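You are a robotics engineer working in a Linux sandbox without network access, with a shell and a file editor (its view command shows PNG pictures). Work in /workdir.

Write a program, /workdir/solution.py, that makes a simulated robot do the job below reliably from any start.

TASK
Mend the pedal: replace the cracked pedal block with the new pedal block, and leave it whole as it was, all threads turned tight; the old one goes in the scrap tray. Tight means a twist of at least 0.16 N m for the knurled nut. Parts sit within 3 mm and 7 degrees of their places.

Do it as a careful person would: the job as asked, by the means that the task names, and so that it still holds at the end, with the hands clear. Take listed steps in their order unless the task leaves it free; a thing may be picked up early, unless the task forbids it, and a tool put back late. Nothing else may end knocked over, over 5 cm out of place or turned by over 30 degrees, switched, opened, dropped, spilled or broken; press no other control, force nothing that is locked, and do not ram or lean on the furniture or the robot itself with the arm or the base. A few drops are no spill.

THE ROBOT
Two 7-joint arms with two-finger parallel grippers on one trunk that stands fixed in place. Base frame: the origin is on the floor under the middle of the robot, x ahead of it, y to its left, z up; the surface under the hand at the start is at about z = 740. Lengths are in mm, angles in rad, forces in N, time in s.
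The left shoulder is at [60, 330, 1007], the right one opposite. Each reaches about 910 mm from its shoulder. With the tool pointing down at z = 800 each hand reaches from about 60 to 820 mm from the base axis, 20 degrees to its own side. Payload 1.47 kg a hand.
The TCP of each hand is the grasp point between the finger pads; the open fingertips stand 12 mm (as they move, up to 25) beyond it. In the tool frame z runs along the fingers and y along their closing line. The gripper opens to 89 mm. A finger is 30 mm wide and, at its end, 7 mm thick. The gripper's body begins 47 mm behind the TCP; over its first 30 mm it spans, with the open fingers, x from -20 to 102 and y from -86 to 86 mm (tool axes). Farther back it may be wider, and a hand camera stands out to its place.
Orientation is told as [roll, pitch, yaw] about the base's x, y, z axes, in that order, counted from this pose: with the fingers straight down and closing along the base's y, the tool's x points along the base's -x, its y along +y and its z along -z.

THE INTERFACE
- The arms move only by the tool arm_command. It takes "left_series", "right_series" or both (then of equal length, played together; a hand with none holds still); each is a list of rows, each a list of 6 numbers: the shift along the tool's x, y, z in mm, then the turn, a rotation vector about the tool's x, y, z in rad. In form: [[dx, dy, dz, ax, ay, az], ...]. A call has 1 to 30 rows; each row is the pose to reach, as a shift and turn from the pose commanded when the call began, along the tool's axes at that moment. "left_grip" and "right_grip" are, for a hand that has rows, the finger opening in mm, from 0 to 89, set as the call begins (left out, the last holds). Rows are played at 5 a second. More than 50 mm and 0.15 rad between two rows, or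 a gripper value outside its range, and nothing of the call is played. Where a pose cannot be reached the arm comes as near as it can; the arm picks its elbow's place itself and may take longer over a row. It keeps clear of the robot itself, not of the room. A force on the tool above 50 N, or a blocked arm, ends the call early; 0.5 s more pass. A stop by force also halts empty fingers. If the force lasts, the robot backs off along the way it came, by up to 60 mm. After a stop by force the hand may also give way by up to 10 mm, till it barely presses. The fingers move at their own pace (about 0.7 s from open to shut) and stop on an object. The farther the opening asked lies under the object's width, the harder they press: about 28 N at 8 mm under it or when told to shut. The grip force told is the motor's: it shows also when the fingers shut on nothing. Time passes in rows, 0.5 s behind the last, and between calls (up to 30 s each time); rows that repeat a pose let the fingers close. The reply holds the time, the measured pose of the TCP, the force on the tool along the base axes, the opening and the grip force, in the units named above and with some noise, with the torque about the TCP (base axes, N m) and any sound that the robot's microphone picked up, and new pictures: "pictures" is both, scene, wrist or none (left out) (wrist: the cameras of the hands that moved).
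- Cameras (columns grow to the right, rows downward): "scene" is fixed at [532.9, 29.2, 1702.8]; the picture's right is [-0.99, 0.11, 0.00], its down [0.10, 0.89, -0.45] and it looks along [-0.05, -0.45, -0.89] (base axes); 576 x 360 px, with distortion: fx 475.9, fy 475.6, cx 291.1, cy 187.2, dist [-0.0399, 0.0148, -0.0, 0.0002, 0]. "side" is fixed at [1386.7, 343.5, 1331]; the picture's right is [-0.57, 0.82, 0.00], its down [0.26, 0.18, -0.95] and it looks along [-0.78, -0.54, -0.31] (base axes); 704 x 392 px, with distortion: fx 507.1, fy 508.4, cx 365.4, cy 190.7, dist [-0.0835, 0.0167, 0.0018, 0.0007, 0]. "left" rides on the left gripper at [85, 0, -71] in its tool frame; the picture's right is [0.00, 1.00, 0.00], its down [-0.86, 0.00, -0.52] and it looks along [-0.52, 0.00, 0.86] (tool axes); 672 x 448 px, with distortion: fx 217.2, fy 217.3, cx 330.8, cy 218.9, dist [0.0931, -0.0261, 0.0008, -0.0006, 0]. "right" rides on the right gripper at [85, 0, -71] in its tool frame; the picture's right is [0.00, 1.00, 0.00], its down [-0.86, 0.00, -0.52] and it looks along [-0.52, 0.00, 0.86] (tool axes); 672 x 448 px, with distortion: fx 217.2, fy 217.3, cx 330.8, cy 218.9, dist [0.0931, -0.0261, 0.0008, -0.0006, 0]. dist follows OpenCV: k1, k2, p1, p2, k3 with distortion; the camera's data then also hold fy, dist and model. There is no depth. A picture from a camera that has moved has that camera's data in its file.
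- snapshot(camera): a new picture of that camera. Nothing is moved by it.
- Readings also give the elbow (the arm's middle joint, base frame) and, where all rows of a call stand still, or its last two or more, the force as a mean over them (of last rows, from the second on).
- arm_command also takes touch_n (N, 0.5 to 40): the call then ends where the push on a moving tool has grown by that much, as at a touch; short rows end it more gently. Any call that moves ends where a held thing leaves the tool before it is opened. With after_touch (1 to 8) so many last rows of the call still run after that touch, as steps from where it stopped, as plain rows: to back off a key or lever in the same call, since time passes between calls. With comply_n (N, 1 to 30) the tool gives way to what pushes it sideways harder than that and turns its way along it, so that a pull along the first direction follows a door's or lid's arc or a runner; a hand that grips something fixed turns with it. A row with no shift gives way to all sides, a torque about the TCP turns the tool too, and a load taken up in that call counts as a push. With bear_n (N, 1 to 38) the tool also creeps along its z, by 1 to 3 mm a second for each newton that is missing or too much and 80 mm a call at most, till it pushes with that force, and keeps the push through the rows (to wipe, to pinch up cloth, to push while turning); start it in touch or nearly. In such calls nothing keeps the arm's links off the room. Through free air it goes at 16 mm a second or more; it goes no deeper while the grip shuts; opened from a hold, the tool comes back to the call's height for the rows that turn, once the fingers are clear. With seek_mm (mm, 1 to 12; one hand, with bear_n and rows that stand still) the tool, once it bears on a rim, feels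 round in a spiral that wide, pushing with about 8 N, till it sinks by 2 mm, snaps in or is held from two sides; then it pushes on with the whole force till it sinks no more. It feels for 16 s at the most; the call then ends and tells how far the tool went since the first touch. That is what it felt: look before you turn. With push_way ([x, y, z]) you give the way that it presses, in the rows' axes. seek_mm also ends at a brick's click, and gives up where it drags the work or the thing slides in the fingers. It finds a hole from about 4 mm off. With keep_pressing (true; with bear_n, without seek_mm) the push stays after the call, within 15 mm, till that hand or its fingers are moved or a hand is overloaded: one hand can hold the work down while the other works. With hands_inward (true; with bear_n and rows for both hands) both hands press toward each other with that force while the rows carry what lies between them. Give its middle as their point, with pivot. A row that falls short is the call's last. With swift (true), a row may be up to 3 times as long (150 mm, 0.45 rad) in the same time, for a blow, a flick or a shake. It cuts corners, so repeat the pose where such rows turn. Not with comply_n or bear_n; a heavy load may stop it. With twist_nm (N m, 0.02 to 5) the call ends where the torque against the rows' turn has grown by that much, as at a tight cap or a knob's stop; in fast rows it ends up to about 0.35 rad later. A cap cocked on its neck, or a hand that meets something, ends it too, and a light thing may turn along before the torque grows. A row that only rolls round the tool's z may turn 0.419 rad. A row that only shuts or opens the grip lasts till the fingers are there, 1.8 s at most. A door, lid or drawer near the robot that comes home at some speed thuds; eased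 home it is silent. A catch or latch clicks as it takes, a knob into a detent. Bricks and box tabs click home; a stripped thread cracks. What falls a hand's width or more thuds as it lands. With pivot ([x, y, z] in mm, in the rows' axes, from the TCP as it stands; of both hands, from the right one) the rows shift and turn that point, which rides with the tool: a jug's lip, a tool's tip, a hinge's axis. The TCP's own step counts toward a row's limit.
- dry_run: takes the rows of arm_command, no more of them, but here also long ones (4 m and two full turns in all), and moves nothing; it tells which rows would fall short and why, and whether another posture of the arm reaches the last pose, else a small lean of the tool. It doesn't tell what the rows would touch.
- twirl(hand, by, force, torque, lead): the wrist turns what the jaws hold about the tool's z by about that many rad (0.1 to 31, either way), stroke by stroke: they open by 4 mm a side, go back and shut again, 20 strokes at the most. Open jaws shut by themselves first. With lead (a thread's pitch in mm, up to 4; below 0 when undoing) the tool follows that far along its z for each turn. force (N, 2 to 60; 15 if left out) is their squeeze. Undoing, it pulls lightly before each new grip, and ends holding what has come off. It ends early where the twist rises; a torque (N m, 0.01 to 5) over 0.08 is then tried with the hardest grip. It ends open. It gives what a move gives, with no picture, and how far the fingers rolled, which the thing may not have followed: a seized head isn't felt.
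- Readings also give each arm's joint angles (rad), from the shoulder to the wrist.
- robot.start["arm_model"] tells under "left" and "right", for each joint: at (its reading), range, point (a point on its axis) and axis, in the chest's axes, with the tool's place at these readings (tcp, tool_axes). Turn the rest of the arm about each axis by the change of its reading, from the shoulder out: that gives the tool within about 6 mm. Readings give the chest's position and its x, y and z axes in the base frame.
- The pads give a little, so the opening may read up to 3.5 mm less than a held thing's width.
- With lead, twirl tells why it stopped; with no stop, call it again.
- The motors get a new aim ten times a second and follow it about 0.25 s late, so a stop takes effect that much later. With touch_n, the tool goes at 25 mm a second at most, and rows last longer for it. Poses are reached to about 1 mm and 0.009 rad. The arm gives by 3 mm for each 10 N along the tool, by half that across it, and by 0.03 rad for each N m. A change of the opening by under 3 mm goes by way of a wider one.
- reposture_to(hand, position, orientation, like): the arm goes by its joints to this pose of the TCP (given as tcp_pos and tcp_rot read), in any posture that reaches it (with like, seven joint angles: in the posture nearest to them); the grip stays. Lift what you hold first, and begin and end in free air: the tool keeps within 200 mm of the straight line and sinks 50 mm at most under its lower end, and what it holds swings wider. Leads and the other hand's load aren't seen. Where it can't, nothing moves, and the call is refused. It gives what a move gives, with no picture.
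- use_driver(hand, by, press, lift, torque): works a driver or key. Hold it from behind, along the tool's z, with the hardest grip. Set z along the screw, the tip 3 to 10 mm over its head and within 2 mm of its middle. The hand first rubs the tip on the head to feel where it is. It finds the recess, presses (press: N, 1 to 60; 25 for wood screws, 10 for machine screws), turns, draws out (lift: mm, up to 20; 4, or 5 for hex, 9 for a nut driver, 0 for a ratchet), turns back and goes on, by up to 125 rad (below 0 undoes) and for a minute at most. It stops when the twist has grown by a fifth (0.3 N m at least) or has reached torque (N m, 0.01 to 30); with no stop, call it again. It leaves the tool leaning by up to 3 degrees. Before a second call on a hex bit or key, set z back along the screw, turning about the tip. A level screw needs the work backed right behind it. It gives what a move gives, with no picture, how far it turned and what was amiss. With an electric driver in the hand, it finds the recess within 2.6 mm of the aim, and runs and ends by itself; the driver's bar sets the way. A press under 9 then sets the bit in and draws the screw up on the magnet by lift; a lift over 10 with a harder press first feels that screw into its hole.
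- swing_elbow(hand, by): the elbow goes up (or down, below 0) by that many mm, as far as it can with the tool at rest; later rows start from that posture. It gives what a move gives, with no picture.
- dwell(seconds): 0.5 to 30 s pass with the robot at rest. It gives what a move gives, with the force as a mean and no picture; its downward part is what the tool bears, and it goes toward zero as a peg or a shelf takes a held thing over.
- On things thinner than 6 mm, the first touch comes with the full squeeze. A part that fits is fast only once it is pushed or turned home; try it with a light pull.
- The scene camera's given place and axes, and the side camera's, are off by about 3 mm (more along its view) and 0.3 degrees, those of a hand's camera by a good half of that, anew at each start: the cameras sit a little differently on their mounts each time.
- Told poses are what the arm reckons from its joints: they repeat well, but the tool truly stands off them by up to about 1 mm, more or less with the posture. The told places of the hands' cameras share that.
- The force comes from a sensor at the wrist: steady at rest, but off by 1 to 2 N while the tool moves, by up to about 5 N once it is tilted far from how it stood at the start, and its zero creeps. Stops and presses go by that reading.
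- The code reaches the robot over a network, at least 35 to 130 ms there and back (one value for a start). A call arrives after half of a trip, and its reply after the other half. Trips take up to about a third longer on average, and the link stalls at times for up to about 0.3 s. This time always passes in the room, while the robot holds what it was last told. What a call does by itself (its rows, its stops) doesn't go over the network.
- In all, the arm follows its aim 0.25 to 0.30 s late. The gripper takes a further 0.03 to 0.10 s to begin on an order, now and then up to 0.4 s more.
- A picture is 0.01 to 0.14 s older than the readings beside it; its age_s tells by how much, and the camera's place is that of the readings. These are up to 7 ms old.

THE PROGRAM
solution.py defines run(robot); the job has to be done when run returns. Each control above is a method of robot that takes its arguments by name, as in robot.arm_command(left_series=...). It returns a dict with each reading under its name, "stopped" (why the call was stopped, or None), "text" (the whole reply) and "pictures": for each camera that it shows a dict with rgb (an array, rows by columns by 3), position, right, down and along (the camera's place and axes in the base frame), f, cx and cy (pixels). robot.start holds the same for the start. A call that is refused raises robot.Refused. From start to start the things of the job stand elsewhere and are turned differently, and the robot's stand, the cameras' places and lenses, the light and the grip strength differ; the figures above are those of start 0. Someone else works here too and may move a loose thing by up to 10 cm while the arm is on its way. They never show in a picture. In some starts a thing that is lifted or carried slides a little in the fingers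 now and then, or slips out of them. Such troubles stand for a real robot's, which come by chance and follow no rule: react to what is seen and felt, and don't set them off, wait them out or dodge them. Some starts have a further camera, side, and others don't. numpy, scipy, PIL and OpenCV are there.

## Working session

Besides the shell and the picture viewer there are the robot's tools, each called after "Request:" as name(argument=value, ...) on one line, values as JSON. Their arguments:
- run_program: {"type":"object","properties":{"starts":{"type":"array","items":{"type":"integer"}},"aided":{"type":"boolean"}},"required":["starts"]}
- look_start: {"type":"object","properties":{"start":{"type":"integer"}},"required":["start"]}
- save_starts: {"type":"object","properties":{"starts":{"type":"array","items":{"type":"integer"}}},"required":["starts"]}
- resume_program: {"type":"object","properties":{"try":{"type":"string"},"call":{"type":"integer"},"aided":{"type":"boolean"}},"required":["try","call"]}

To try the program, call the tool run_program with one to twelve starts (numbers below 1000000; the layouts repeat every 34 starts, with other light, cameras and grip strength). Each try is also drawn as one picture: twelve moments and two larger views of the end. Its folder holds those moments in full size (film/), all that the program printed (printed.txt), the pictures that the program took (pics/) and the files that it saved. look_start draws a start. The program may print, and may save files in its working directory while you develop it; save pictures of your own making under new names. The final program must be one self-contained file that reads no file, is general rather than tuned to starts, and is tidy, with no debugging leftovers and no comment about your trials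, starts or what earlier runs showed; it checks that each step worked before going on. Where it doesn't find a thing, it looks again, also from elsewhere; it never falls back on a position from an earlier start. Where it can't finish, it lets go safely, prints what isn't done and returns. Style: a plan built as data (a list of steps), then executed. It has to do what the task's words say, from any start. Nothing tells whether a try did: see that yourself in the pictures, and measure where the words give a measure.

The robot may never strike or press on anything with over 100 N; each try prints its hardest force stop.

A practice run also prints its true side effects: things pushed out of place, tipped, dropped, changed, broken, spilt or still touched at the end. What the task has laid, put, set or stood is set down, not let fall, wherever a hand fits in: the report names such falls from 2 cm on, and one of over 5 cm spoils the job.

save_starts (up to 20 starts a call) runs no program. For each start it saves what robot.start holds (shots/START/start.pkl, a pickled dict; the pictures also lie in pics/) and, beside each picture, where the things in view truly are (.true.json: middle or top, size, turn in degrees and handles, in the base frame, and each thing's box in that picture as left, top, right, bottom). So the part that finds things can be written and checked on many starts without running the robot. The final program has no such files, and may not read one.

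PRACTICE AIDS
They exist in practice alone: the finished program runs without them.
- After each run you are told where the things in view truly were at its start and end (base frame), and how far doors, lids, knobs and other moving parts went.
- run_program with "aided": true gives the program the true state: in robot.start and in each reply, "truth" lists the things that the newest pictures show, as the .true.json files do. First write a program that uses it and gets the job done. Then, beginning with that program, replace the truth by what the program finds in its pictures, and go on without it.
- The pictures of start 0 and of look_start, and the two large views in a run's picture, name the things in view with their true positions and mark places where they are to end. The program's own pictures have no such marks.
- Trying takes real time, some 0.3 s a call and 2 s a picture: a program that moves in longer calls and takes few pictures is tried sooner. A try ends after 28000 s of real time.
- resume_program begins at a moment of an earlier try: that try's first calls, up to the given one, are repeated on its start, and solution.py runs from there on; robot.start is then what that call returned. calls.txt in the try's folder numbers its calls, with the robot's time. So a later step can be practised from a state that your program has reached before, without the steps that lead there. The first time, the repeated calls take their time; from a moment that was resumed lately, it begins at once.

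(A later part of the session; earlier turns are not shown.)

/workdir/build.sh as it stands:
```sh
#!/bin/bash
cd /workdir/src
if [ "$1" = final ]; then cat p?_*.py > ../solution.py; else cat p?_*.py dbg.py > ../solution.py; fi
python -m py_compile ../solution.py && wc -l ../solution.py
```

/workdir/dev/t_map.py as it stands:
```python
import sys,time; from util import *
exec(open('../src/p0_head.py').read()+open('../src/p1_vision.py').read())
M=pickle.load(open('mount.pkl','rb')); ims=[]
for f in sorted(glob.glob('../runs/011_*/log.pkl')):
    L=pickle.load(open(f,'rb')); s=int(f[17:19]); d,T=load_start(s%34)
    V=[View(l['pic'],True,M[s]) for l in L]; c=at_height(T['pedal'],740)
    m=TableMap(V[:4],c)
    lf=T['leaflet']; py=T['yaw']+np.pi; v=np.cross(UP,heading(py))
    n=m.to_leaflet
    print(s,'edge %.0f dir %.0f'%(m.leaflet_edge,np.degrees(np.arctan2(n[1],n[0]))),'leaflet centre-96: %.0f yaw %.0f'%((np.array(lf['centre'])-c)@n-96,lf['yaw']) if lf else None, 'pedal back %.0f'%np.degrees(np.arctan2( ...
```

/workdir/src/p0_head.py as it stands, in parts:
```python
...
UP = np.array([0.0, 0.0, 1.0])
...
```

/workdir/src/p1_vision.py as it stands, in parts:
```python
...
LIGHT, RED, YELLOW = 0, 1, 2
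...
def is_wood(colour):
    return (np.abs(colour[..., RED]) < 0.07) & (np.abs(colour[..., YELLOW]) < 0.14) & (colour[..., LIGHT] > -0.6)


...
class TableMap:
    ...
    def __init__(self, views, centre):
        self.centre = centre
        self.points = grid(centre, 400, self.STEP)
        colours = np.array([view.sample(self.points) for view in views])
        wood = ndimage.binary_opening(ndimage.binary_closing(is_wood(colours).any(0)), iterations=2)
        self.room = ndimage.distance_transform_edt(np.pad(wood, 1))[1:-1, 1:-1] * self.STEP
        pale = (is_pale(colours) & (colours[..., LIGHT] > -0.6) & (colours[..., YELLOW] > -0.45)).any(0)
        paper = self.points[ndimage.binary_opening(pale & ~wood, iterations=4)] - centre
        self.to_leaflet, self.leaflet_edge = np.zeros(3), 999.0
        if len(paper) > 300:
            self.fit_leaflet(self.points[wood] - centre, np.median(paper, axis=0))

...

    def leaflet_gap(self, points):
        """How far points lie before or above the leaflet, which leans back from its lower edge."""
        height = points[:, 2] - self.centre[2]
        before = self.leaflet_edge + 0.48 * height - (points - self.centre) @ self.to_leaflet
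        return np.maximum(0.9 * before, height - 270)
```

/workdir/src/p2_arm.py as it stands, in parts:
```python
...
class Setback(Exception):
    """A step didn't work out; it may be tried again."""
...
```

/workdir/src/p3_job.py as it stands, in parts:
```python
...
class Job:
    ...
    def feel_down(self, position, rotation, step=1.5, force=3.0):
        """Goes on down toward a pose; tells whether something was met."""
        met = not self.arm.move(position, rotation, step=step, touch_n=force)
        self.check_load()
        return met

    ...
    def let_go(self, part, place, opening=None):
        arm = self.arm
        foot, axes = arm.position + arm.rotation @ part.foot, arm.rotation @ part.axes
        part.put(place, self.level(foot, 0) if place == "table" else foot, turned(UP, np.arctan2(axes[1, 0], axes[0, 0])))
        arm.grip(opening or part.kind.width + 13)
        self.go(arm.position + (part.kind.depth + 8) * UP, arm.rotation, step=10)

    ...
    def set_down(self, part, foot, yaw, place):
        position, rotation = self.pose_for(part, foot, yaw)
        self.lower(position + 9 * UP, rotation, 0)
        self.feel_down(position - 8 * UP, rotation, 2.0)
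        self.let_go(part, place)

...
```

```bash
cd /workdir/src && python - <<'E'
s=open('p1_vision.py').read()
s=s.replace('''    return (np.abs(colour[..., RED]) < 0.07) & (np.abs(colour[..., YELLOW]) < 0.14) & (colour[..., LIGHT] > -0.6)''',
'''    light, red, yellow = np.moveaxis(colour, -1, 0)
    return (np.abs(red) < 0.07) & (np.abs(yellow) < 0.14) & (light > np.where(red > -0.03, -0.7, -0.4))''')
s=s.replace('''        wood = ndimage.binary_opening(ndimage.binary_closing(is_wood(colours).any(0)), iterations=2)''',
'''        wood = is_wood(colours).sum(0) > 0.4 * (colours[..., LIGHT] > -1.3).sum(0)
        wood = ndimage.binary_opening(ndimage.binary_closing(wood), iterations=2)''')
s=s.replace('''    def leaflet_gap(self''','''    def rule_out(self, point):
        self.room = np.minimum(self.room, np.linalg.norm((self.points - point)[..., :2], axis=-1) - 20)

    def leaflet_gap(self''')
open('p1_vision.py','w').write(s)
s=open('p3_job.py').read()
s=s.replace('''        self.feel_down(position - 8 * UP, rotation, 2.0)
        self.let_go(part, place)''','''        if not self.feel_down(position - 8 * UP, rotation, 2.0):
            self.table.rule_out(foot)
            raise Setback(f"nothing is felt under the {part.name}")
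        self.let_go(part, place)''')
open('p3_job.py','w').write(s)
E
cd /workdir/dev && python t_map.py && ../build.sh
```

```text
34 edge 78 dir -95 leaflet centre-96: 81 yaw 176 pedal back -90
36 edge 78 dir -0 leaflet centre-96: 79 yaw -90 pedal back -0
37 edge 96 dir -42 leaflet centre-96: 96 yaw -132 pedal back -45
38 edge 88 dir -50 None pedal back -45
40 edge 78 dir -47 None pedal back -45
42 edge 68 dir 1 leaflet centre-96: 69 yaw -89 pedal back -0
43 edge 82 dir -52 None pedal back -45
44 edge 86 dir -6 leaflet centre-96: 87 yaw -96 pedal back -0
45 edge 86 dir -49 leaflet centre-96: 86 yaw -140 pedal back -45
50 edge 88 dir -51 None pedal back -45
51 edge 112 dir -46 None pedal back -45
54 edge 98 dir -43 leaflet centre-96: 99 yaw -132 pedal back -45
1273 ../solution.py
```

Request:
run_program(starts=[68,69,70,73,75,79,80,81,82,89,91,99], aided=true)

```text
start 68: the program ran to its end; ended at 756 s after 404 calls; force stops 0; side effects: none; picture: runs/012_start68/film.png
truly, at the start (base frame, mm): pedal block middle [533.0, -440.0, 826.0], turned 180.0 degrees; pedal block middle [667.0, -391.0, 776.0], turned -19.0 degrees; pedal barrel middle [500.0, -440.0, 825.0], turned -180.0 degrees; pedal end plate middle [500.0, -440.0, 870.0], turned 180.0 degrees; knurled nut middle [533.0, -440.0, 874.0], turned -180.0 degrees; knurled nut middle [467.0, -440.0, 874.0], turned -180.0 degrees; cracked pedal block middle [467.0, -440.0, 826.0], turned 180.0 degrees; scrap tray top [352.0, -359.0, 744.0], turned -176.0 degrees; scrap tray middle [352.0, -359.0, 755.0], turned -176.0 degrees; leaflet middle [508.0, -618.0, 873.0], turned 176.0 degrees
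truly, at the end (base frame, mm): pedal block middle [533.0, -440.0, 826.0], turned -180.0 degrees; pedal block middle [466.0, -440.0, 826.0], turned 0.0 degrees; pedal barrel middle [500.0, -440.0, 825.0], turned -180.0 degrees; pedal end plate middle [501.0, -441.0, 870.0], turned 180.0 degrees; knurled nut middle [533.0, -440.0, 874.0], turned -55.0 degrees; knurled nut middle [467.0, -440.0, 874.0], turned 27.0 degrees; cracked pedal block middle [350.0, -356.0, 780.0], turned -171.0 degrees; scrap tray top [352.0, -359.0, 744.0], turned -176.0 degrees; leaflet middle [508.0, -618.0, 873.0], turned 176.0 degrees; scrap tray middle [352.0, -359.0, 755.0], turned -176.0 degrees; rubber pad middle [818.0, -430.0, 755.0], turned 180.0 degrees; saddle washer middle [818.0, -367.0, 758.0], turned -180.0 degrees; nose spacer middle [818.0, -556.0, 771.0], turned -180.0 degrees; saddle wing nut middle [818.0, -304.0, 760.0], turned -90.0 degrees; rubber pad middle [882.0, -430.0, 755.0], turned 180.0 degrees; spring cup middle [882.0, -493.0, 754.0], turned 180.0 degrees
[321 t=595.3] tighten the first nut: the first nut doesn't get tight
[404 t=756.2] The pedal is mended, and the cracked block is in the scrap tray.

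start 69: the program ran to its end; ended at 704 s after 379 calls; force stops 0; side effects: none; picture: runs/012_start69/film.png
truly, at the start (base frame, mm): pedal block middle [653.0, 101.0, 826.0], turned -135.0 degrees; pedal block middle [742.0, 115.0, 776.0], turned 160.0 degrees; pedal barrel middle [629.0, 78.0, 825.0], turned -135.0 degrees; pedal end plate middle [629.0, 78.0, 870.0], turned -135.0 degrees; knurled nut middle [653.0, 101.0, 874.0], turned -135.0 degrees; knurled nut middle [606.0, 54.0, 874.0], turned -135.0 degrees; cracked pedal block middle [606.0, 54.0, 826.0], turned -135.0 degrees; scrap tray top [543.0, 172.0, 744.0], turned 146.0 degrees; scrap tray middle [543.0, 172.0, 755.0], turned 146.0 degrees; leaflet middle [748.0, -76.0, 873.0], turned -136.0 degrees
truly, at the end (base frame, mm): pedal block middle [653.0, 101.0, 826.0], turned -135.0 degrees; pedal block middle [607.0, 55.0, 826.0], turned 45.0 degrees; pedal barrel middle [629.0, 78.0, 825.0], turned -135.0 degrees; pedal end plate middle [629.0, 78.0, 870.0], turned -135.0 degrees; knurled nut middle [653.0, 101.0, 874.0], turned 2.0 degrees; knurled nut middle [606.0, 54.0, 874.0], turned 1.0 degrees; cracked pedal block middle [540.0, 173.0, 780.0], turned 176.0 degrees; scrap tray top [543.0, 172.0, 744.0], turned 146.0 degrees; leaflet middle [748.0, -76.0, 873.0], turned -136.0 degrees; scrap tray middle [543.0, 172.0, 755.0], turned 146.0 degrees; rubber pad middle [847.0, 310.0, 755.0], turned -135.0 degrees; saddle washer middle [803.0, 354.0, 758.0], turned -135.0 degrees; nose spacer middle [936.0, 221.0, 771.0], turned -135.0 degrees; saddle wing nut middle [758.0, 399.0, 760.0], turned -45.0 degrees; rubber pad middle [892.0, 355.0, 755.0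], turned -135.0 degrees; spring cup middle [937.0, 310.0, 754.0], turned -135.0 degrees
[177 t=325.6] put on the new block: the new block doesn't go down on the rods
[212 t=373.9] put on the new block: the new block doesn't go down on the rods
[379 t=704.1] The pedal is mended, and the cracked block is in the scrap tray.

start 70: the program ran to its end; ended at 473 s after 261 calls; force stops 0; side effects: none; picture: runs/012_start70/film.png
truly, at the start (base frame, mm): pedal block middle [440.0, 483.0, 826.0], turned -90.0 degrees; pedal block middle [469.0, 633.0, 776.0], turned -67.0 degrees; pedal barrel middle [440.0, 450.0, 825.0], turned -90.0 degrees; pedal end plate middle [440.0, 450.0, 870.0], turned -90.0 degrees; knurled nut middle [440.0, 483.0, 874.0], turned -90.0 degrees; knurled nut middle [440.0, 417.0, 874.0], turned -90.0 degrees; cracked pedal block middle [440.0, 417.0, 826.0], turned -90.0 degrees; scrap tray top [344.0, 316.0, 744.0], turned 74.0 degrees; leaflet middle [615.0, 471.0, 873.0], turned -90.0 degrees; scrap tray middle [344.0, 316.0, 755.0], turned 74.0 degrees
truly, at the end (base frame, mm): pedal block middle [440.0, 483.0, 826.0], turned -90.0 degrees; pedal block middle [415.0, 593.0, 776.0], turned -115.0 degrees; pedal barrel middle [440.0, 450.0, 825.0], turned -90.0 degrees; pedal end plate middle [337.0, 671.0, 748.0], turned -39.0 degrees; knurled nut middle [323.0, 503.0, 749.0], turned 140.0 degrees; knurled nut middle [349.0, 568.0, 749.0], turned 111.0 degrees; cracked pedal block middle [341.0, 319.0, 780.0], turned 163.0 degrees; scrap tray top [344.0, 316.0, 744.0], turned 74.0 degrees; rubber pad middle [430.0, 768.0, 755.0], turned -90.0 degrees; saddle washer middle [367.0, 768.0, 758.0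], turned -90.0 degrees; leaflet middle [615.0, 471.0, 873.0], turned -90.0 degrees; saddle wing nut middle [304.0, 768.0, 760.0], turned 0.0 degrees; nose spacer middle [556.0, 768.0, 771.0], turned -90.0 degrees; rubber pad middle [430.0, 832.0, 755.0], turned -90.0 degrees; saddle washer middle [367.0, 832.0, 758.0], turned -90.0 degrees; spring cup middle [493.0, 832.0, 754.0], turned -90.0 degrees
[155 t=303.9] put on the new block: the new block doesn't go down on the rods
[188 t=352.7] put on the new block: the new block doesn't go down on the rods
[216 t=397.0] put on the new block: the new block doesn't go down on the rods
[251 t=455.1] put on the new block: the new block doesn't go down on the rods
[261 t=472.5] Not done: put on the new block; put on the end plate; screw on the second nut; screw on the first nut; tighten the first nut; tighten the second nut; check the pedal and lift the hand clear

start 73: the program ran to its end; ended at 458 s after 257 calls; force stops 0; side effects: none; picture: runs/012_start73/film.png
truly, at the start (base frame, mm): pedal block middle [582.0, 101.0, 826.0], turned -135.0 degrees; pedal block middle [667.0, 193.0, 776.0], turned -137.0 degrees; pedal barrel middle [559.0, 78.0, 825.0], turned -135.0 degrees; pedal end plate middle [559.0, 78.0, 870.0], turned -135.0 degrees; knurled nut middle [582.0, 101.0, 874.0], turned -135.0 degrees; knurled nut middle [535.0, 54.0, 874.0], turned -135.0 degrees; cracked pedal block middle [535.0, 54.0, 826.0], turned -135.0 degrees; scrap tray top [385.0, 0.0, 744.0], turned -134.0 degrees; scrap tray middle [385.0, 0.0, 755.0], turned -134.0 degrees; leaflet middle [721.0, 0.0, 873.0], turned -137.0 degrees
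truly, at the end (base frame, mm): pedal block middle [582.0, 101.0, 826.0], turned -135.0 degrees; pedal block middle [416.0, 155.0, 776.0], turned -88.0 degrees; pedal barrel middle [559.0, 78.0, 825.0], turned -134.0 degrees; pedal end plate middle [610.0, 312.0, 748.0], turned -92.0 degrees; knurled nut middle [480.0, 168.0, 749.0], turned 164.0 degrees; knurled nut middle [545.0, 221.0, 749.0], turned -127.0 degrees; cracked pedal block middle [382.0, -1.0, 780.0], turned 134.0 degrees; scrap tray top [385.0, 0.0, 744.0], turned -134.0 degrees; scrap tray middle [385.0, 0.0, 755.0], turned -134.0 degrees; leaflet middle [721.0, 0.0, 873.0], turned -137.0 degrees; saddle wing nut middle [687.0, 399.0, 760.0], turned -45.0 degrees; saddle washer middle [732.0, 354.0, 758.0], turned -135.0 degrees; rubber pad middle [776.0, 310.0, 755.0], turned -135.0 degrees
[155 t=299.1] put on the new block: the new block doesn't go down on the rods
[182 t=341.3] put on the new block: the new block doesn't go down on the rods
[213 t=386.7] put on the new block: the new block doesn't go down on the rods
[247 t=442.0] put on the new block: the new block doesn't go down on the rods
[257 t=458.1] Not done: put on the new block; put on the end plate; screw on the second nut; screw on the first nut; tighten the first nut; tighten the second nut; check the pedal and lift the hand clear

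start 75: the program ran to its end; ended at 646 s after 344 calls; force stops 0; side effects: none; picture: runs/012_start75/film.png
truly, at the start (base frame, mm): pedal block middle [390.0, 533.0, 826.0], turned -90.0 degrees; pedal block middle [451.0, 451.0, 776.0], turned -107.0 degrees; pedal barrel middle [390.0, 500.0, 825.0], turned -90.0 degrees; pedal end plate middle [390.0, 500.0, 870.0], turned -90.0 degrees; knurled nut middle [390.0, 533.0, 874.0], turned -90.0 degrees; knurled nut middle [390.0, 467.0, 874.0], turned -90.0 degrees; cracked pedal block middle [390.0, 467.0, 826.0], turned -90.0 degrees; scrap tray top [317.0, 375.0, 744.0], turned -101.0 degrees; leaflet middle [585.0, 482.0, 873.0], turned -92.0 degrees; scrap tray middle [317.0, 375.0, 755.0], turned -101.0 degrees
truly, at the end (base frame, mm): pedal block middle [390.0, 533.0, 826.0], turned -90.0 degrees; pedal block middle [391.0, 466.0, 826.0], turned 0.0 degrees; pedal barrel middle [390.0, 500.0, 825.0], turned -90.0 degrees; pedal end plate middle [390.0, 501.0, 870.0], turned -90.0 degrees; knurled nut middle [390.0, 533.0, 874.0], turned 135.0 degrees; knurled nut middle [390.0, 467.0, 874.0], turned 73.0 degrees; cracked pedal block middle [312.0, 368.0, 780.0], turned 175.0 degrees; scrap tray top [317.0, 375.0, 744.0], turned -101.0 degrees; leaflet middle [585.0, 482.0, 873.0], turned -92.0 degrees; scrap tray middle [317.0, 375.0, 755.0], turned -101.0 degrees; rubber pad middle [380.0, 818.0, 755.0], turned -90.0 degrees; saddle washer middle [317.0, 818.0, 758.0], turned -90.0 degrees; nose spacer middle [506.0, 818.0, 771.0], turned -90.0 degrees; saddle wing nut middle [254.0, 818.0, 760.0], turned 0.0 degrees; rubber pad middle [380.0, 882.0, 755.0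], turned -90.0 degrees; spring cup middle [443.0, 882.0, 754.0], turned -90.0 degrees
[176 t=325.6] put on the new block: the new block doesn't go down on the rods
[344 t=645.9] The pedal is mended, and the cracked block is in the scrap tray.

start 79: the program ran to its end; ended at 467 s after 267 calls; force stops 0; side effects: none; picture: runs/012_start79/film.png
truly, at the start (base frame, mm): pedal block middle [582.0, 101.0, 826.0], turned -135.0 degrees; pedal block middle [593.0, 155.0, 776.0], turned -12.0 degrees; pedal barrel middle [559.0, 78.0, 825.0], turned -135.0 degrees; pedal end plate middle [559.0, 78.0, 870.0], turned -135.0 degrees; knurled nut middle [582.0, 101.0, 874.0], turned -135.0 degrees; knurled nut middle [535.0, 54.0, 874.0], turned -135.0 degrees; cracked pedal block middle [535.0, 54.0, 826.0], turned -135.0 degrees; scrap tray top [380.0, 21.0, 744.0], turned -116.0 degrees; scrap tray middle [380.0, 21.0, 755.0], turned -116.0 degrees; leaflet middle [732.0, -13.0, 873.0], turned -140.0 degrees
truly, at the end (base frame, mm): pedal block middle [582.0, 101.0, 826.0], turned -135.0 degrees; pedal block middle [573.0, 234.0, 776.0], turned 79.0 degrees; pedal barrel middle [559.0, 78.0, 825.0], turned -134.0 degrees; pedal end plate middle [688.0, 208.0, 748.0], turned -102.0 degrees; knurled nut middle [507.0, 208.0, 749.0], turned -1.0 degrees; knurled nut middle [441.0, 129.0, 749.0], turned -74.0 degrees; cracked pedal block middle [372.0, 18.0, 780.0], turned 63.0 degrees; scrap tray top [380.0, 21.0, 744.0], turned -116.0 degrees; saddle washer middle [732.0, 354.0, 758.0], turned -135.0 degrees; saddle wing nut middle [687.0, 399.0, 760.0], turned -45.0 degrees; rubber pad middle [776.0, 310.0, 755.0], turned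 -135.0 degrees; leaflet middle [732.0, -13.0, 873.0], turned -140.0 degrees; saddle washer middle [777.0, 400.0, 758.0], turned -135.0 degrees; saddle wing nut middle [733.0, 444.0, 760.0], turned -45.0 degrees; rubber pad middle [822.0, 355.0, 755.0], turned -135.0 degrees; nose spacer middle [865.0, 221.0, 771.0], turned -135.0 degrees
[169 t=316.3] put on the new block: the new block doesn't go down on the rods
[201 t=364.5] put on the new block: the new block doesn't go down on the rods
[230 t=407.4] put on the new block: the new block doesn't go down on the rods
[259 t=451.9] put on the new block: the new block doesn't go down on the rods
[267 t=466.8] Not done: put on the new block; put on the end plate; screw on the second nut; screw on the first nut; tighten the first nut; tighten the second nut; check the pedal and lift the hand clear

start 80: the program ran to its end; ended at 528 s after 298 calls; force stops 0; side effects: none; picture: runs/012_start80/film.png
truly, at the start (base frame, mm): pedal block middle [483.0, -390.0, 826.0], turned 180.0 degrees; pedal block middle [452.0, -449.0, 776.0], turned 94.0 degrees; pedal barrel middle [450.0, -390.0, 825.0], turned -180.0 degrees; pedal end plate middle [450.0, -390.0, 870.0], turned 180.0 degrees; knurled nut middle [483.0, -390.0, 874.0], turned -180.0 degrees; knurled nut middle [417.0, -390.0, 874.0], turned -180.0 degrees; cracked pedal block middle [417.0, -390.0, 826.0], turned 180.0 degrees; scrap tray top [271.0, -384.0, 744.0], turned -168.0 degrees; leaflet middle [481.0, -592.0, 873.0], turned -178.0 degrees; scrap tray middle [271.0, -384.0, 755.0], turned -168.0 degrees
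truly, at the end (base frame, mm): pedal block middle [483.0, -390.0, 826.0], turned -180.0 degrees; pedal block middle [386.0, -274.0, 776.0], turned 10.0 degrees; pedal barrel middle [450.0, -390.0, 825.0], turned -180.0 degrees; pedal end plate middle [605.0, -391.0, 748.0], turned -96.0 degrees; knurled nut middle [449.0, -261.0, 749.0], turned -65.0 degrees; knurled nut middle [527.0, -274.0, 749.0], turned 164.0 degrees; cracked pedal block middle [267.0, -382.0, 780.0], turned -151.0 degrees; scrap tray top [271.0, -384.0, 744.0], turned -168.0 degrees; scrap tray middle [271.0, -384.0, 755.0], turned -168.0 degrees; leaflet middle [481.0, -592.0, 873.0], turned -178.0 degrees; saddle wing nut middle [768.0, -254.0, 760.0], turned -90.0 degrees; saddle washer middle [768.0, -317.0, 758.0], turned -180.0 degrees; rubber pad middle [768.0, -380.0, 755.0], turned 180.0 degrees
[194 t=355.0] put on the new block: the new block doesn't go down on the rods
[227 t=409.2] put on the new block: the new block doesn't go down on the rods
[256 t=458.1] put on the new block: the new block doesn't go down on the rods
[288 t=511.1] put on the new block: the new block doesn't go down on the rods
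[298 t=527.8] Not done: put on the new block; put on the end plate; screw on the second nut; screw on the first nut; tighten the first nut; tighten the second nut; check the pedal and lift the hand clear

start 81: the program ran to its end; ended at 226 s after 100 calls; force stops 0; side effects: pedal plate is still touched; picture: runs/012_start81/film.png
truly, at the start (base frame, mm): pedal block middle [688.0, -5.0, 826.0], turned -135.0 degrees; pedal block middle [677.0, 98.0, 776.0], turned -11.0 degrees; pedal barrel middle [665.0, -28.0, 825.0], turned -135.0 degrees; pedal end plate middle [665.0, -28.0, 870.0], turned -135.0 degrees; knurled nut middle [688.0, -5.0, 874.0], turned -135.0 degrees; knurled nut middle [641.0, -52.0, 874.0], turned -135.0 degrees; cracked pedal block middle [641.0, -52.0, 826.0], turned -135.0 degrees; scrap tray top [539.0, -91.0, 744.0], turned -160.0 degrees
truly, at the end (base frame, mm): pedal block middle [688.0, -5.0, 826.0], turned -135.0 degrees; pedal block middle [677.0, 98.0, 776.0], turned -11.0 degrees; pedal barrel middle [665.0, -28.0, 825.0], turned -135.0 degrees; pedal end plate middle [665.0, -29.0, 887.0], turned -136.0 degrees; knurled nut middle [574.0, 63.0, 749.0], turned 13.0 degrees; knurled nut middle [503.0, 19.0, 751.0], turned 128.0 degrees; cracked pedal block middle [641.0, -52.0, 826.0], turned -135.0 degrees; scrap tray top [539.0, -92.0, 744.0], turned -160.0 degrees; leaflet middle [775.0, -159.0, 873.0], turned -138.0 degrees; scrap tray middle [539.0, -92.0, 755.0], turned -160.0 degrees; rubber pad middle [882.0, 204.0, 755.0], turned -135.0 degrees; saddle washer middle [838.0, 248.0, 758.0], turned -135.0 degrees; nose spacer middle [972.0, 115.0, 771.0], turned -135.0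 degrees; saddle wing nut middle [793.0, 293.0, 760.0], turned -45.0 degrees; rubber pad middle [928.0, 249.0, 755.0], turned -135.0 degrees; spring cup middle [972.0, 204.0, 754.0], turned -135.0 degrees
[90 t=213.7] take off the second nut: the second nut has left the fingers
[100 t=225.6] take off the end plate: there is no room for the end plate
[100 t=225.6] take off the end plate: there is no room for the end plate
[100 t=225.6] take off the end plate: there is no room for the end plate
[100 t=225.6] take off the end plate: there is no room for the end plate
[100 t=225.6] let go safely: there is no room for the end plate
[100 t=225.6] let go safely: there is no room for the end plate
[100 t=225.6] let go safely: there is no room for the end plate
[100 t=225.6] let go safely: there is no room for the end plate
[100 t=225.6] Not done: take off the end plate; put the cracked block in the scrap tray; put on the new block; put on the end plate; screw on the second nut; screw on the first nut; tighten the first nut; tighten the second nut; check the pedal and lift the hand clear

start 82: the program ran to its end; ended at 742 s after 383 calls; force stops 0; side effects: none; picture: runs/012_start82/film.png
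truly, at the start (base frame, mm): pedal block middle [653.0, 30.0, 826.0], turned -135.0 degrees; pedal block middle [783.0, 140.0, 776.0], turned 22.0 degrees; pedal barrel middle [629.0, 7.0, 825.0], turned -135.0 degrees; pedal end plate middle [629.0, 7.0, 870.0], turned -135.0 degrees; knurled nut middle [653.0, 30.0, 874.0], turned -135.0 degrees; knurled nut middle [606.0, -16.0, 874.0], turned -135.0 degrees; cracked pedal block middle [606.0, -16.0, 826.0], turned -135.0 degrees; scrap tray top [446.0, -29.0, 744.0], turned -158.0 degrees; scrap tray middle [446.0, -29.0, 755.0], turned -158.0 degrees; leaflet middle [741.0, -154.0, 873.0], turned -136.0 degrees
truly, at the end (base frame, mm): pedal block middle [653.0, 30.0, 826.0], turned -136.0 degrees; pedal block middle [606.0, -17.0, 826.0], turned 45.0 degrees; pedal barrel middle [629.0, 7.0, 825.0], turned -135.0 degrees; pedal end plate middle [630.0, 7.0, 870.0], turned -135.0 degrees; knurled nut middle [653.0, 30.0, 874.0], turned 1.0 degrees; knurled nut middle [606.0, -16.0, 874.0], turned -36.0 degrees; cracked pedal block middle [439.0, -32.0, 780.0], turned -167.0 degrees; scrap tray top [446.0, -29.0, 744.0], turned -158.0 degrees; leaflet middle [741.0, -154.0, 873.0], turned -136.0 degrees; scrap tray middle [446.0, -29.0, 755.0], turned -158.0 degrees; rubber pad middle [847.0, 239.0, 755.0], turned -135.0 degrees; saddle washer middle [803.0, 284.0, 758.0], turned -135.0 degrees; nose spacer middle [936.0, 150.0, 771.0], turned -135.0 degrees; saddle wing nut middle [758.0, 328.0, 760.0], turned -45.0 degrees; rubber pad middle [892.0, 284.0, 755.0], turned -135.0 degrees; spring cup middle [937.0, 240.0, 754.0], turned -135.0 degrees
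[352 t=683.9] tighten the second nut: the second nut doesn't get tight
[383 t=742.0] The pedal is mended, and the cracked block is in the scrap tray.

start 89: the program ran to its end; ended at 450 s after 248 calls; force stops 0; side effects: none; picture: runs/012_start89/film.png
truly, at the start (base frame, mm): pedal block middle [653.0, 101.0, 826.0], turned -135.0 degrees; pedal block middle [592.0, 159.0, 776.0], turned 24.0 degrees; pedal barrel middle [629.0, 78.0, 825.0], turned -135.0 degrees; pedal end plate middle [629.0, 78.0, 870.0], turned -135.0 degrees; knurled nut middle [653.0, 101.0, 874.0], turned -135.0 degrees; knurled nut middle [606.0, 54.0, 874.0], turned -135.0 degrees; cracked pedal block middle [606.0, 54.0, 826.0], turned -135.0 degrees; scrap tray top [489.0, 16.0, 744.0], turned -150.0 degrees; scrap tray middle [489.0, 16.0, 755.0], turned -150.0 degrees
truly, at the end (base frame, mm): pedal block middle [653.0, 101.0, 826.0], turned -135.0 degrees; pedal block middle [500.0, 181.0, 776.0], turned -109.0 degrees; pedal barrel middle [629.0, 78.0, 825.0], turned -134.0 degrees; pedal end plate middle [681.0, 312.0, 748.0], turned -91.0 degrees; knurled nut middle [681.0, 220.0, 749.0], turned -114.0 degrees; knurled nut middle [577.0, 260.0, 749.0], turned -95.0 degrees; cracked pedal block middle [483.0, 14.0, 780.0], turned 129.0 degrees; scrap tray top [489.0, 16.0, 744.0], turned -150.0 degrees; scrap tray middle [489.0, 16.0, 755.0], turned -150.0 degrees; leaflet middle [769.0, -28.0, 873.0], turned -138.0 degrees; saddle wing nut middle [758.0, 399.0, 760.0], turned -45.0 degrees; saddle washer middle [803.0, 354.0, 758.0], turned -135.0 degrees; rubber pad middle [847.0, 310.0, 755.0], turned -135.0 degrees; saddle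 wing nut middle [803.0, 444.0, 760.0], turned -45.0 degrees; saddle washer middle [848.0, 400.0, 758.0], turned -135.0 degrees
[153 t=303.0] put on the new block: the new block doesn't go down on the rods
[184 t=348.0] put on the new block: the new block doesn't go down on the rods
[214 t=394.1] put on the new block: the new block doesn't go down on the rods
[241 t=436.3] put on the new block: the new block doesn't go down on the rods
[248 t=450.3] Not done: put on the new block; put on the end plate; screw on the second nut; screw on the first nut; tighten the first nut; tighten the second nut; check the pedal and lift the hand clear

start 91: the program ran to its end; ended at 489 s after 277 calls; force stops 0; side effects: none; picture: runs/012_start91/film.png
truly, at the start (base frame, mm): pedal block middle [688.0, 66.0, 826.0], turned -135.0 degrees; pedal block middle [781.0, 79.0, 776.0], turned 104.0 degrees; pedal barrel middle [665.0, 42.0, 825.0], turned -135.0 degrees; pedal end plate middle [665.0, 42.0, 870.0], turned -135.0 degrees; knurled nut middle [688.0, 66.0, 874.0], turned -135.0 degrees; knurled nut middle [641.0, 19.0, 874.0], turned -135.0 degrees; cracked pedal block middle [641.0, 19.0, 826.0], turned -135.0 degrees; scrap tray top [596.0, 115.0, 744.0], turned 133.0 degrees; scrap tray middle [596.0, 115.0, 755.0], turned 133.0 degrees
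truly, at the end (base frame, mm): pedal block middle [688.0, 66.0, 826.0], turned -135.0 degrees; pedal block middle [456.0, 80.0, 776.0], turned -154.0 degrees; pedal barrel middle [665.0, 42.0, 825.0], turned -134.0 degrees; pedal end plate middle [743.0, 276.0, 748.0], turned -95.0 degrees; knurled nut middle [717.0, 199.0, 749.0], turned -27.0 degrees; knurled nut middle [665.0, 264.0, 749.0], turned -63.0 degrees; cracked pedal block middle [593.0, 115.0, 780.0], turned -159.0 degrees; scrap tray top [596.0, 115.0, 744.0], turned 133.0 degrees; scrap tray middle [596.0, 115.0, 755.0], turned 133.0 degrees; leaflet middle [794.0, -113.0, 873.0], turned -134.0 degrees
[174 t=332.2] put on the new block: the new block doesn't go down on the rods
[205 t=377.2] put on the new block: the new block doesn't go down on the rods
[235 t=421.5] put on the new block: the new block doesn't go down on the rods
[268 t=472.9] put on the new block: the new block doesn't go down on the rods
[277 t=489.0] Not done: put on the new block; put on the end plate; screw on the second nut; screw on the first nut; tighten the first nut; tighten the second nut; check the pedal and lift the hand clear

start 99: the program ran to its end; ended at 639 s after 331 calls; force stops 0; side effects: none; picture: runs/012_start99/film.png
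truly, at the start (base frame, mm): pedal block middle [653.0, 30.0, 826.0], turned -135.0 degrees; pedal block middle [554.0, -38.0, 776.0], turned 7.0 degrees; pedal barrel middle [629.0, 7.0, 825.0], turned -135.0 degrees; pedal end plate middle [629.0, 7.0, 870.0], turned -135.0 degrees; knurled nut middle [653.0, 30.0, 874.0], turned -135.0 degrees; knurled nut middle [606.0, -16.0, 874.0], turned -135.0 degrees; cracked pedal block middle [606.0, -16.0, 826.0], turned -135.0 degrees; scrap tray top [484.0, -95.0, 744.0], turned -135.0 degrees; scrap tray middle [484.0, -95.0, 755.0], turned -135.0 degrees
truly, at the end (base frame, mm): pedal block middle [653.0, 30.0, 826.0], turned -135.0 degrees; pedal block middle [606.0, -16.0, 826.0], turned 45.0 degrees; pedal barrel middle [629.0, 7.0, 825.0], turned -135.0 degrees; pedal end plate middle [629.0, 7.0, 870.0], turned -135.0 degrees; knurled nut middle [653.0, 30.0, 874.0], turned 48.0 degrees; knurled nut middle [606.0, -16.0, 874.0], turned -6.0 degrees; cracked pedal block middle [480.0, -96.0, 780.0], turned 135.0 degrees; scrap tray top [484.0, -96.0, 744.0], turned -135.0 degrees; leaflet middle [729.0, -146.0, 873.0], turned -137.0 degrees; scrap tray middle [484.0, -96.0, 755.0], turned -135.0 degrees; rubber pad middle [847.0, 239.0, 755.0], turned -135.0 degrees; saddle washer middle [803.0, 284.0, 758.0], turned -135.0 degrees; nose spacer middle [936.0, 150.0, 771.0], turned -135.0 degrees; saddle wing nut middle [758.0, 328.0, 760.0], turned -45.0 degrees; rubber pad middle [892.0, 284.0, 755.0], turned -135.0 degrees; spring cup middle [937.0, 240.0, 754.0], turned -135.0 degrees
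[331 t=639.1] The pedal is mended, and the cracked block is in the scrap tray.
```

```bash
cd /workdir && ls && wc -l src/* && cat src/p0_head.py src/p2_arm.py
```

```text
__pycache__
build.sh
dev
pics
runs
shots
solution.py
src
start0
   51 src/dbg.py
   47 src/p0_head.py
  320 src/p1_vision.py
  154 src/p2_arm.py
  701 src/p3_job.py
 1273 total
"""Mend the pedal: swap the cracked block for the new one and screw the pedal together again.

Lengths are in mm and angles in rad. Positions are in the robot's base frame.
"""
from dataclasses import dataclass
from itertools import product

import cv2
import numpy as np
from scipy import ndimage
from scipy.optimize import least_squares, minimize
from scipy.spatial.transform import Rotation

UP = np.array([0.0, 0.0, 1.0])
TABLE = 740.0

# The pedal and its parts; heights count from the table.
ROD_OFFSET = 33.0
BLOCK_SEAT = 50.0
PLATE_SEAT = 122.0
NUT_SEAT = 125.0
STUD_TOP = 133.0
CAP_TOP = 137.0
NUT_TOP = 143.0
TRAY_HALF = np.array([55.0, 75.0])
TRAY_FLOOR = 4.0
TRAY_RIM = 30.0


def wrap(angle, period=2 * np.pi):
    return (angle + period / 2) % period - period / 2


def heading(angle):
    return np.array([np.cos(angle), np.sin(angle), 0.0])


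def turned(axis, angle):
    return Rotation.from_rotvec(np.multiply(axis, angle)).as_matrix()


def at_height(point, z):
    return np.array([point[0], point[1], z], float)


def apart(a, b):
    return float(np.hypot(a[0] - b[0], a[1] - b[1]))


# ---------------------------------------------------------------- the arm

FINGER_TIP = 25.0
FINGERS_DOWN = np.diag([-1.0, 1.0, -1.0])
WRIST_RANGE = 2.65
STILL = [0.0] * 6


class Setback(Exception):
    """A step didn't work out; it may be tried again."""


def pointing_down(yaw, lean=0.0):
    """The tool's axes with the fingers down, leaned about their closing line."""
    return turned(UP, yaw) @ turned([0, 1, 0], lean) @ FINGERS_DOWN


def yaw_of(rotation):
    return np.arctan2(-rotation[0, 1], rotation[1, 1])


def hand_points(opening):
    """Points on the outside of the hand, in the tool's axes."""
    gap = opening / 2
    finger = [(-15, 15, gap, gap + 8, 0, FINGER_TIP), (-15, 15, gap, gap + 13, -16, 0),
              (-12, 12, gap, gap + 20, -35, -16), (-8, 8, gap, gap + 32, -47, -33), (-8, 8, gap, gap + 43, -92, -45)]
    body = [(-23, 23, -54, 54, -70, -47), (-36, 36, -55, 55, -150, -70), (-59, -36, -21, 21, -121, -79),
            (36, 107, -15, 15, -125, -61), (-50, 50, -50, 50, -290, -150)]
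    mirrored = [(x0, x1, -y1, -y0, z0, z1) for x0, x1, y0, y1, z0, z1 in finger]
    points = []
    for box in np.reshape(finger + mirrored + body, (-1, 3, 2)):
        ticks = [np.linspace(low, high, int((high - low) / 14) + 2) for low, high in box]
        cells = np.stack(np.meshgrid(*ticks), -1).reshape(-1, 3)
        points.append(cells[((cells == box[:, 0]) | (cells == box[:, 1])).any(1)])
    return np.vstack(points)


class Arm:
    """One arm, moved by poses in the base frame."""

    def __init__(self, robot, side):
        self.robot, self.side, self.reading = robot, side, robot.start
        self.sense = 1 if side == "left" else -1
        shoulder = robot.start["arm_model"][side]["point"][0]
        self.shoulder = np.add(robot.start["chest position"], np.dot(shoulder, robot.start["chest axes"]))
        self.mount_error = np.zeros(6)

    @property
    def position(self):
        return np.array(self.reading[self.side + "_tcp_pos"], float)

    @property
    def rotation(self):
        return Rotation.from_euler("xyz", self.reading[self.side + "_tcp_rot"]).as_matrix() @ FINGERS_DOWN

    @property
    def width(self):
        return self.reading[self.side + "_gripper_width"]

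    @property
    def twist(self):
        """The last joint's angle, counted anticlockwise from above."""
        return self.sense * self.reading[self.side + "_joint angles"][6]

    @property
    def stopped(self):
        return self.reading.get("stopped")

    def look(self):
        return View(self.robot.snapshot(camera=self.side)["pictures"][self.side], True, self.mount_error)

    def bearing(self, point):
        return np.arctan2(point[1] - self.shoulder[1], point[0] - self.shoulder[0])

    def easy_yaw(self, point):
        """The yaw that has the wrist near the middle of its range over a point."""
        return self.bearing(point) + np.pi

    def slack(self, position, rotation):
        """How far a pose lies inside the reach: the wrist's bend sits 247 behind the TCP and 76 beside the tool."""
        to_wrist = position - 247 * rotation[:, 2] - self.shoulder
        along = to_wrist @ rotation[:, 2]
        return 649 - np.hypot(along, np.linalg.norm(to_wrist - along * rotation[:, 2]) - 76)

    def within_reach(self, position, rotation):
        """The pose, tipped outward about the fingers' ends by as little as the reach asks for."""
        pivot = position + 20 * rotation[:, 2]
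        axis = np.cross(heading(self.bearing(position)), UP)
        for tip in np.arange(0.0, 0.7, 0.004):
            tipped = turned(axis, tip) @ rotation
            if self.slack(pivot - 20 * tipped[:, 2], tipped) >= 5:
                return pivot - 20 * tipped[:, 2], tipped
        raise Setback("a place is out of reach")

    def command(self, rows, grip=None, **options):
        """Plays rows; tells whether they ran to their end."""
        options[self.side + "_series"] = np.asarray(rows, float).tolist()
        if grip is not None:
            options[self.side + "_grip"] = float(grip)
        self.reading = self.robot.arm_command(**options)
        return not self.stopped

    def grip(self, opening):
        self.command([STILL], opening)

    def move(self, position, rotation, step=40.0, swing=None, hold=0, grip=None, **options):
        """Goes straight to a pose; swing is the way round the vertical, where the shorter one won't do."""
        start, start_rotation = self.position, self.rotation
        position, rotation = self.within_reach(position, rotation)
        if swing is None:
            swing = wrap(yaw_of(rotation) - yaw_of(start_rotation))
        rest = Rotation.from_matrix(turned(UP, -swing) @ rotation @ start_rotation.T).as_rotvec()
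        count = int(max(np.linalg.norm(position - start) / step, (abs(swing) + np.linalg.norm(rest)) / 0.13)) + 1
        shares = np.r_[np.arange(1, count + 1) / count, np.ones(hold)]
        for first in range(0, len(shares), 22):
            here, axes = self.position, self.rotation
            rows = [np.r_[(start + share * (position - start) - here) @ axes,
                          Rotation.from_matrix(axes.T @ turned(UP, share * swing) @ turned(rest, share)
                                               @ start_rotation).as_rotvec()] for share in shares[first:first + 22]]
            if not self.command(rows, grip, **options):
                return False
        return True

    def settle(self, position, rotation, **options):
        """Takes out what a move has left of the way to a pose."""
        for _ in range(2):
            if apart(self.position, self.within_reach(position, rotation)[0]) > 0.35:
                self.move(position, rotation, **options)

    def roll(self, angle, step=0.41, lead=0.0, before=(), **options):
        """Rolls anticlockwise from above, rising by lead for each turn, after the shifts given in before."""
        rows = [np.r_[shift, 0, 0, 0] for shift in before]
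        start = rows[-1] if rows else np.zeros(6)
        count = int(abs(angle) / step) + 1
        rows += [start - np.array([0, 0, lead / (2 * np.pi), 0, 0, 1]) * angle * (k + 1) / count for k in range(count)]
        return self.command(rows, **options)

    def sweep(self, position, rotation, grip=None):
        """Goes to a pose through free air, the way round that keeps the wrist inside its range."""
        sideways = wrap(self.bearing(position) - self.bearing(self.position))
        swing = min(wrap(yaw_of(rotation) - yaw_of(self.rotation)) + np.array([-2, 0, 2]) * np.pi,
                    key=lambda angle: abs(self.twist + angle - sideways))
        early = np.clip(self.twist + swing, -WRIST_RANGE, WRIST_RANGE) - self.twist
        if abs(early) > 0.5 and self.rotation[2, 2] < -0.97:
            yaw = yaw_of(self.rotation)
            if not self.roll(early, grip=grip):
                return False
            swing -= early + wrap(yaw_of(self.rotation) - yaw - early)
        return self.move(position, rotation, swing=swing, grip=grip)

    def twirl(self, angle, torque):
        self.reading = self.robot.twirl(hand=self.side, by=angle, force=30, torque=torque, lead=1.0)
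```

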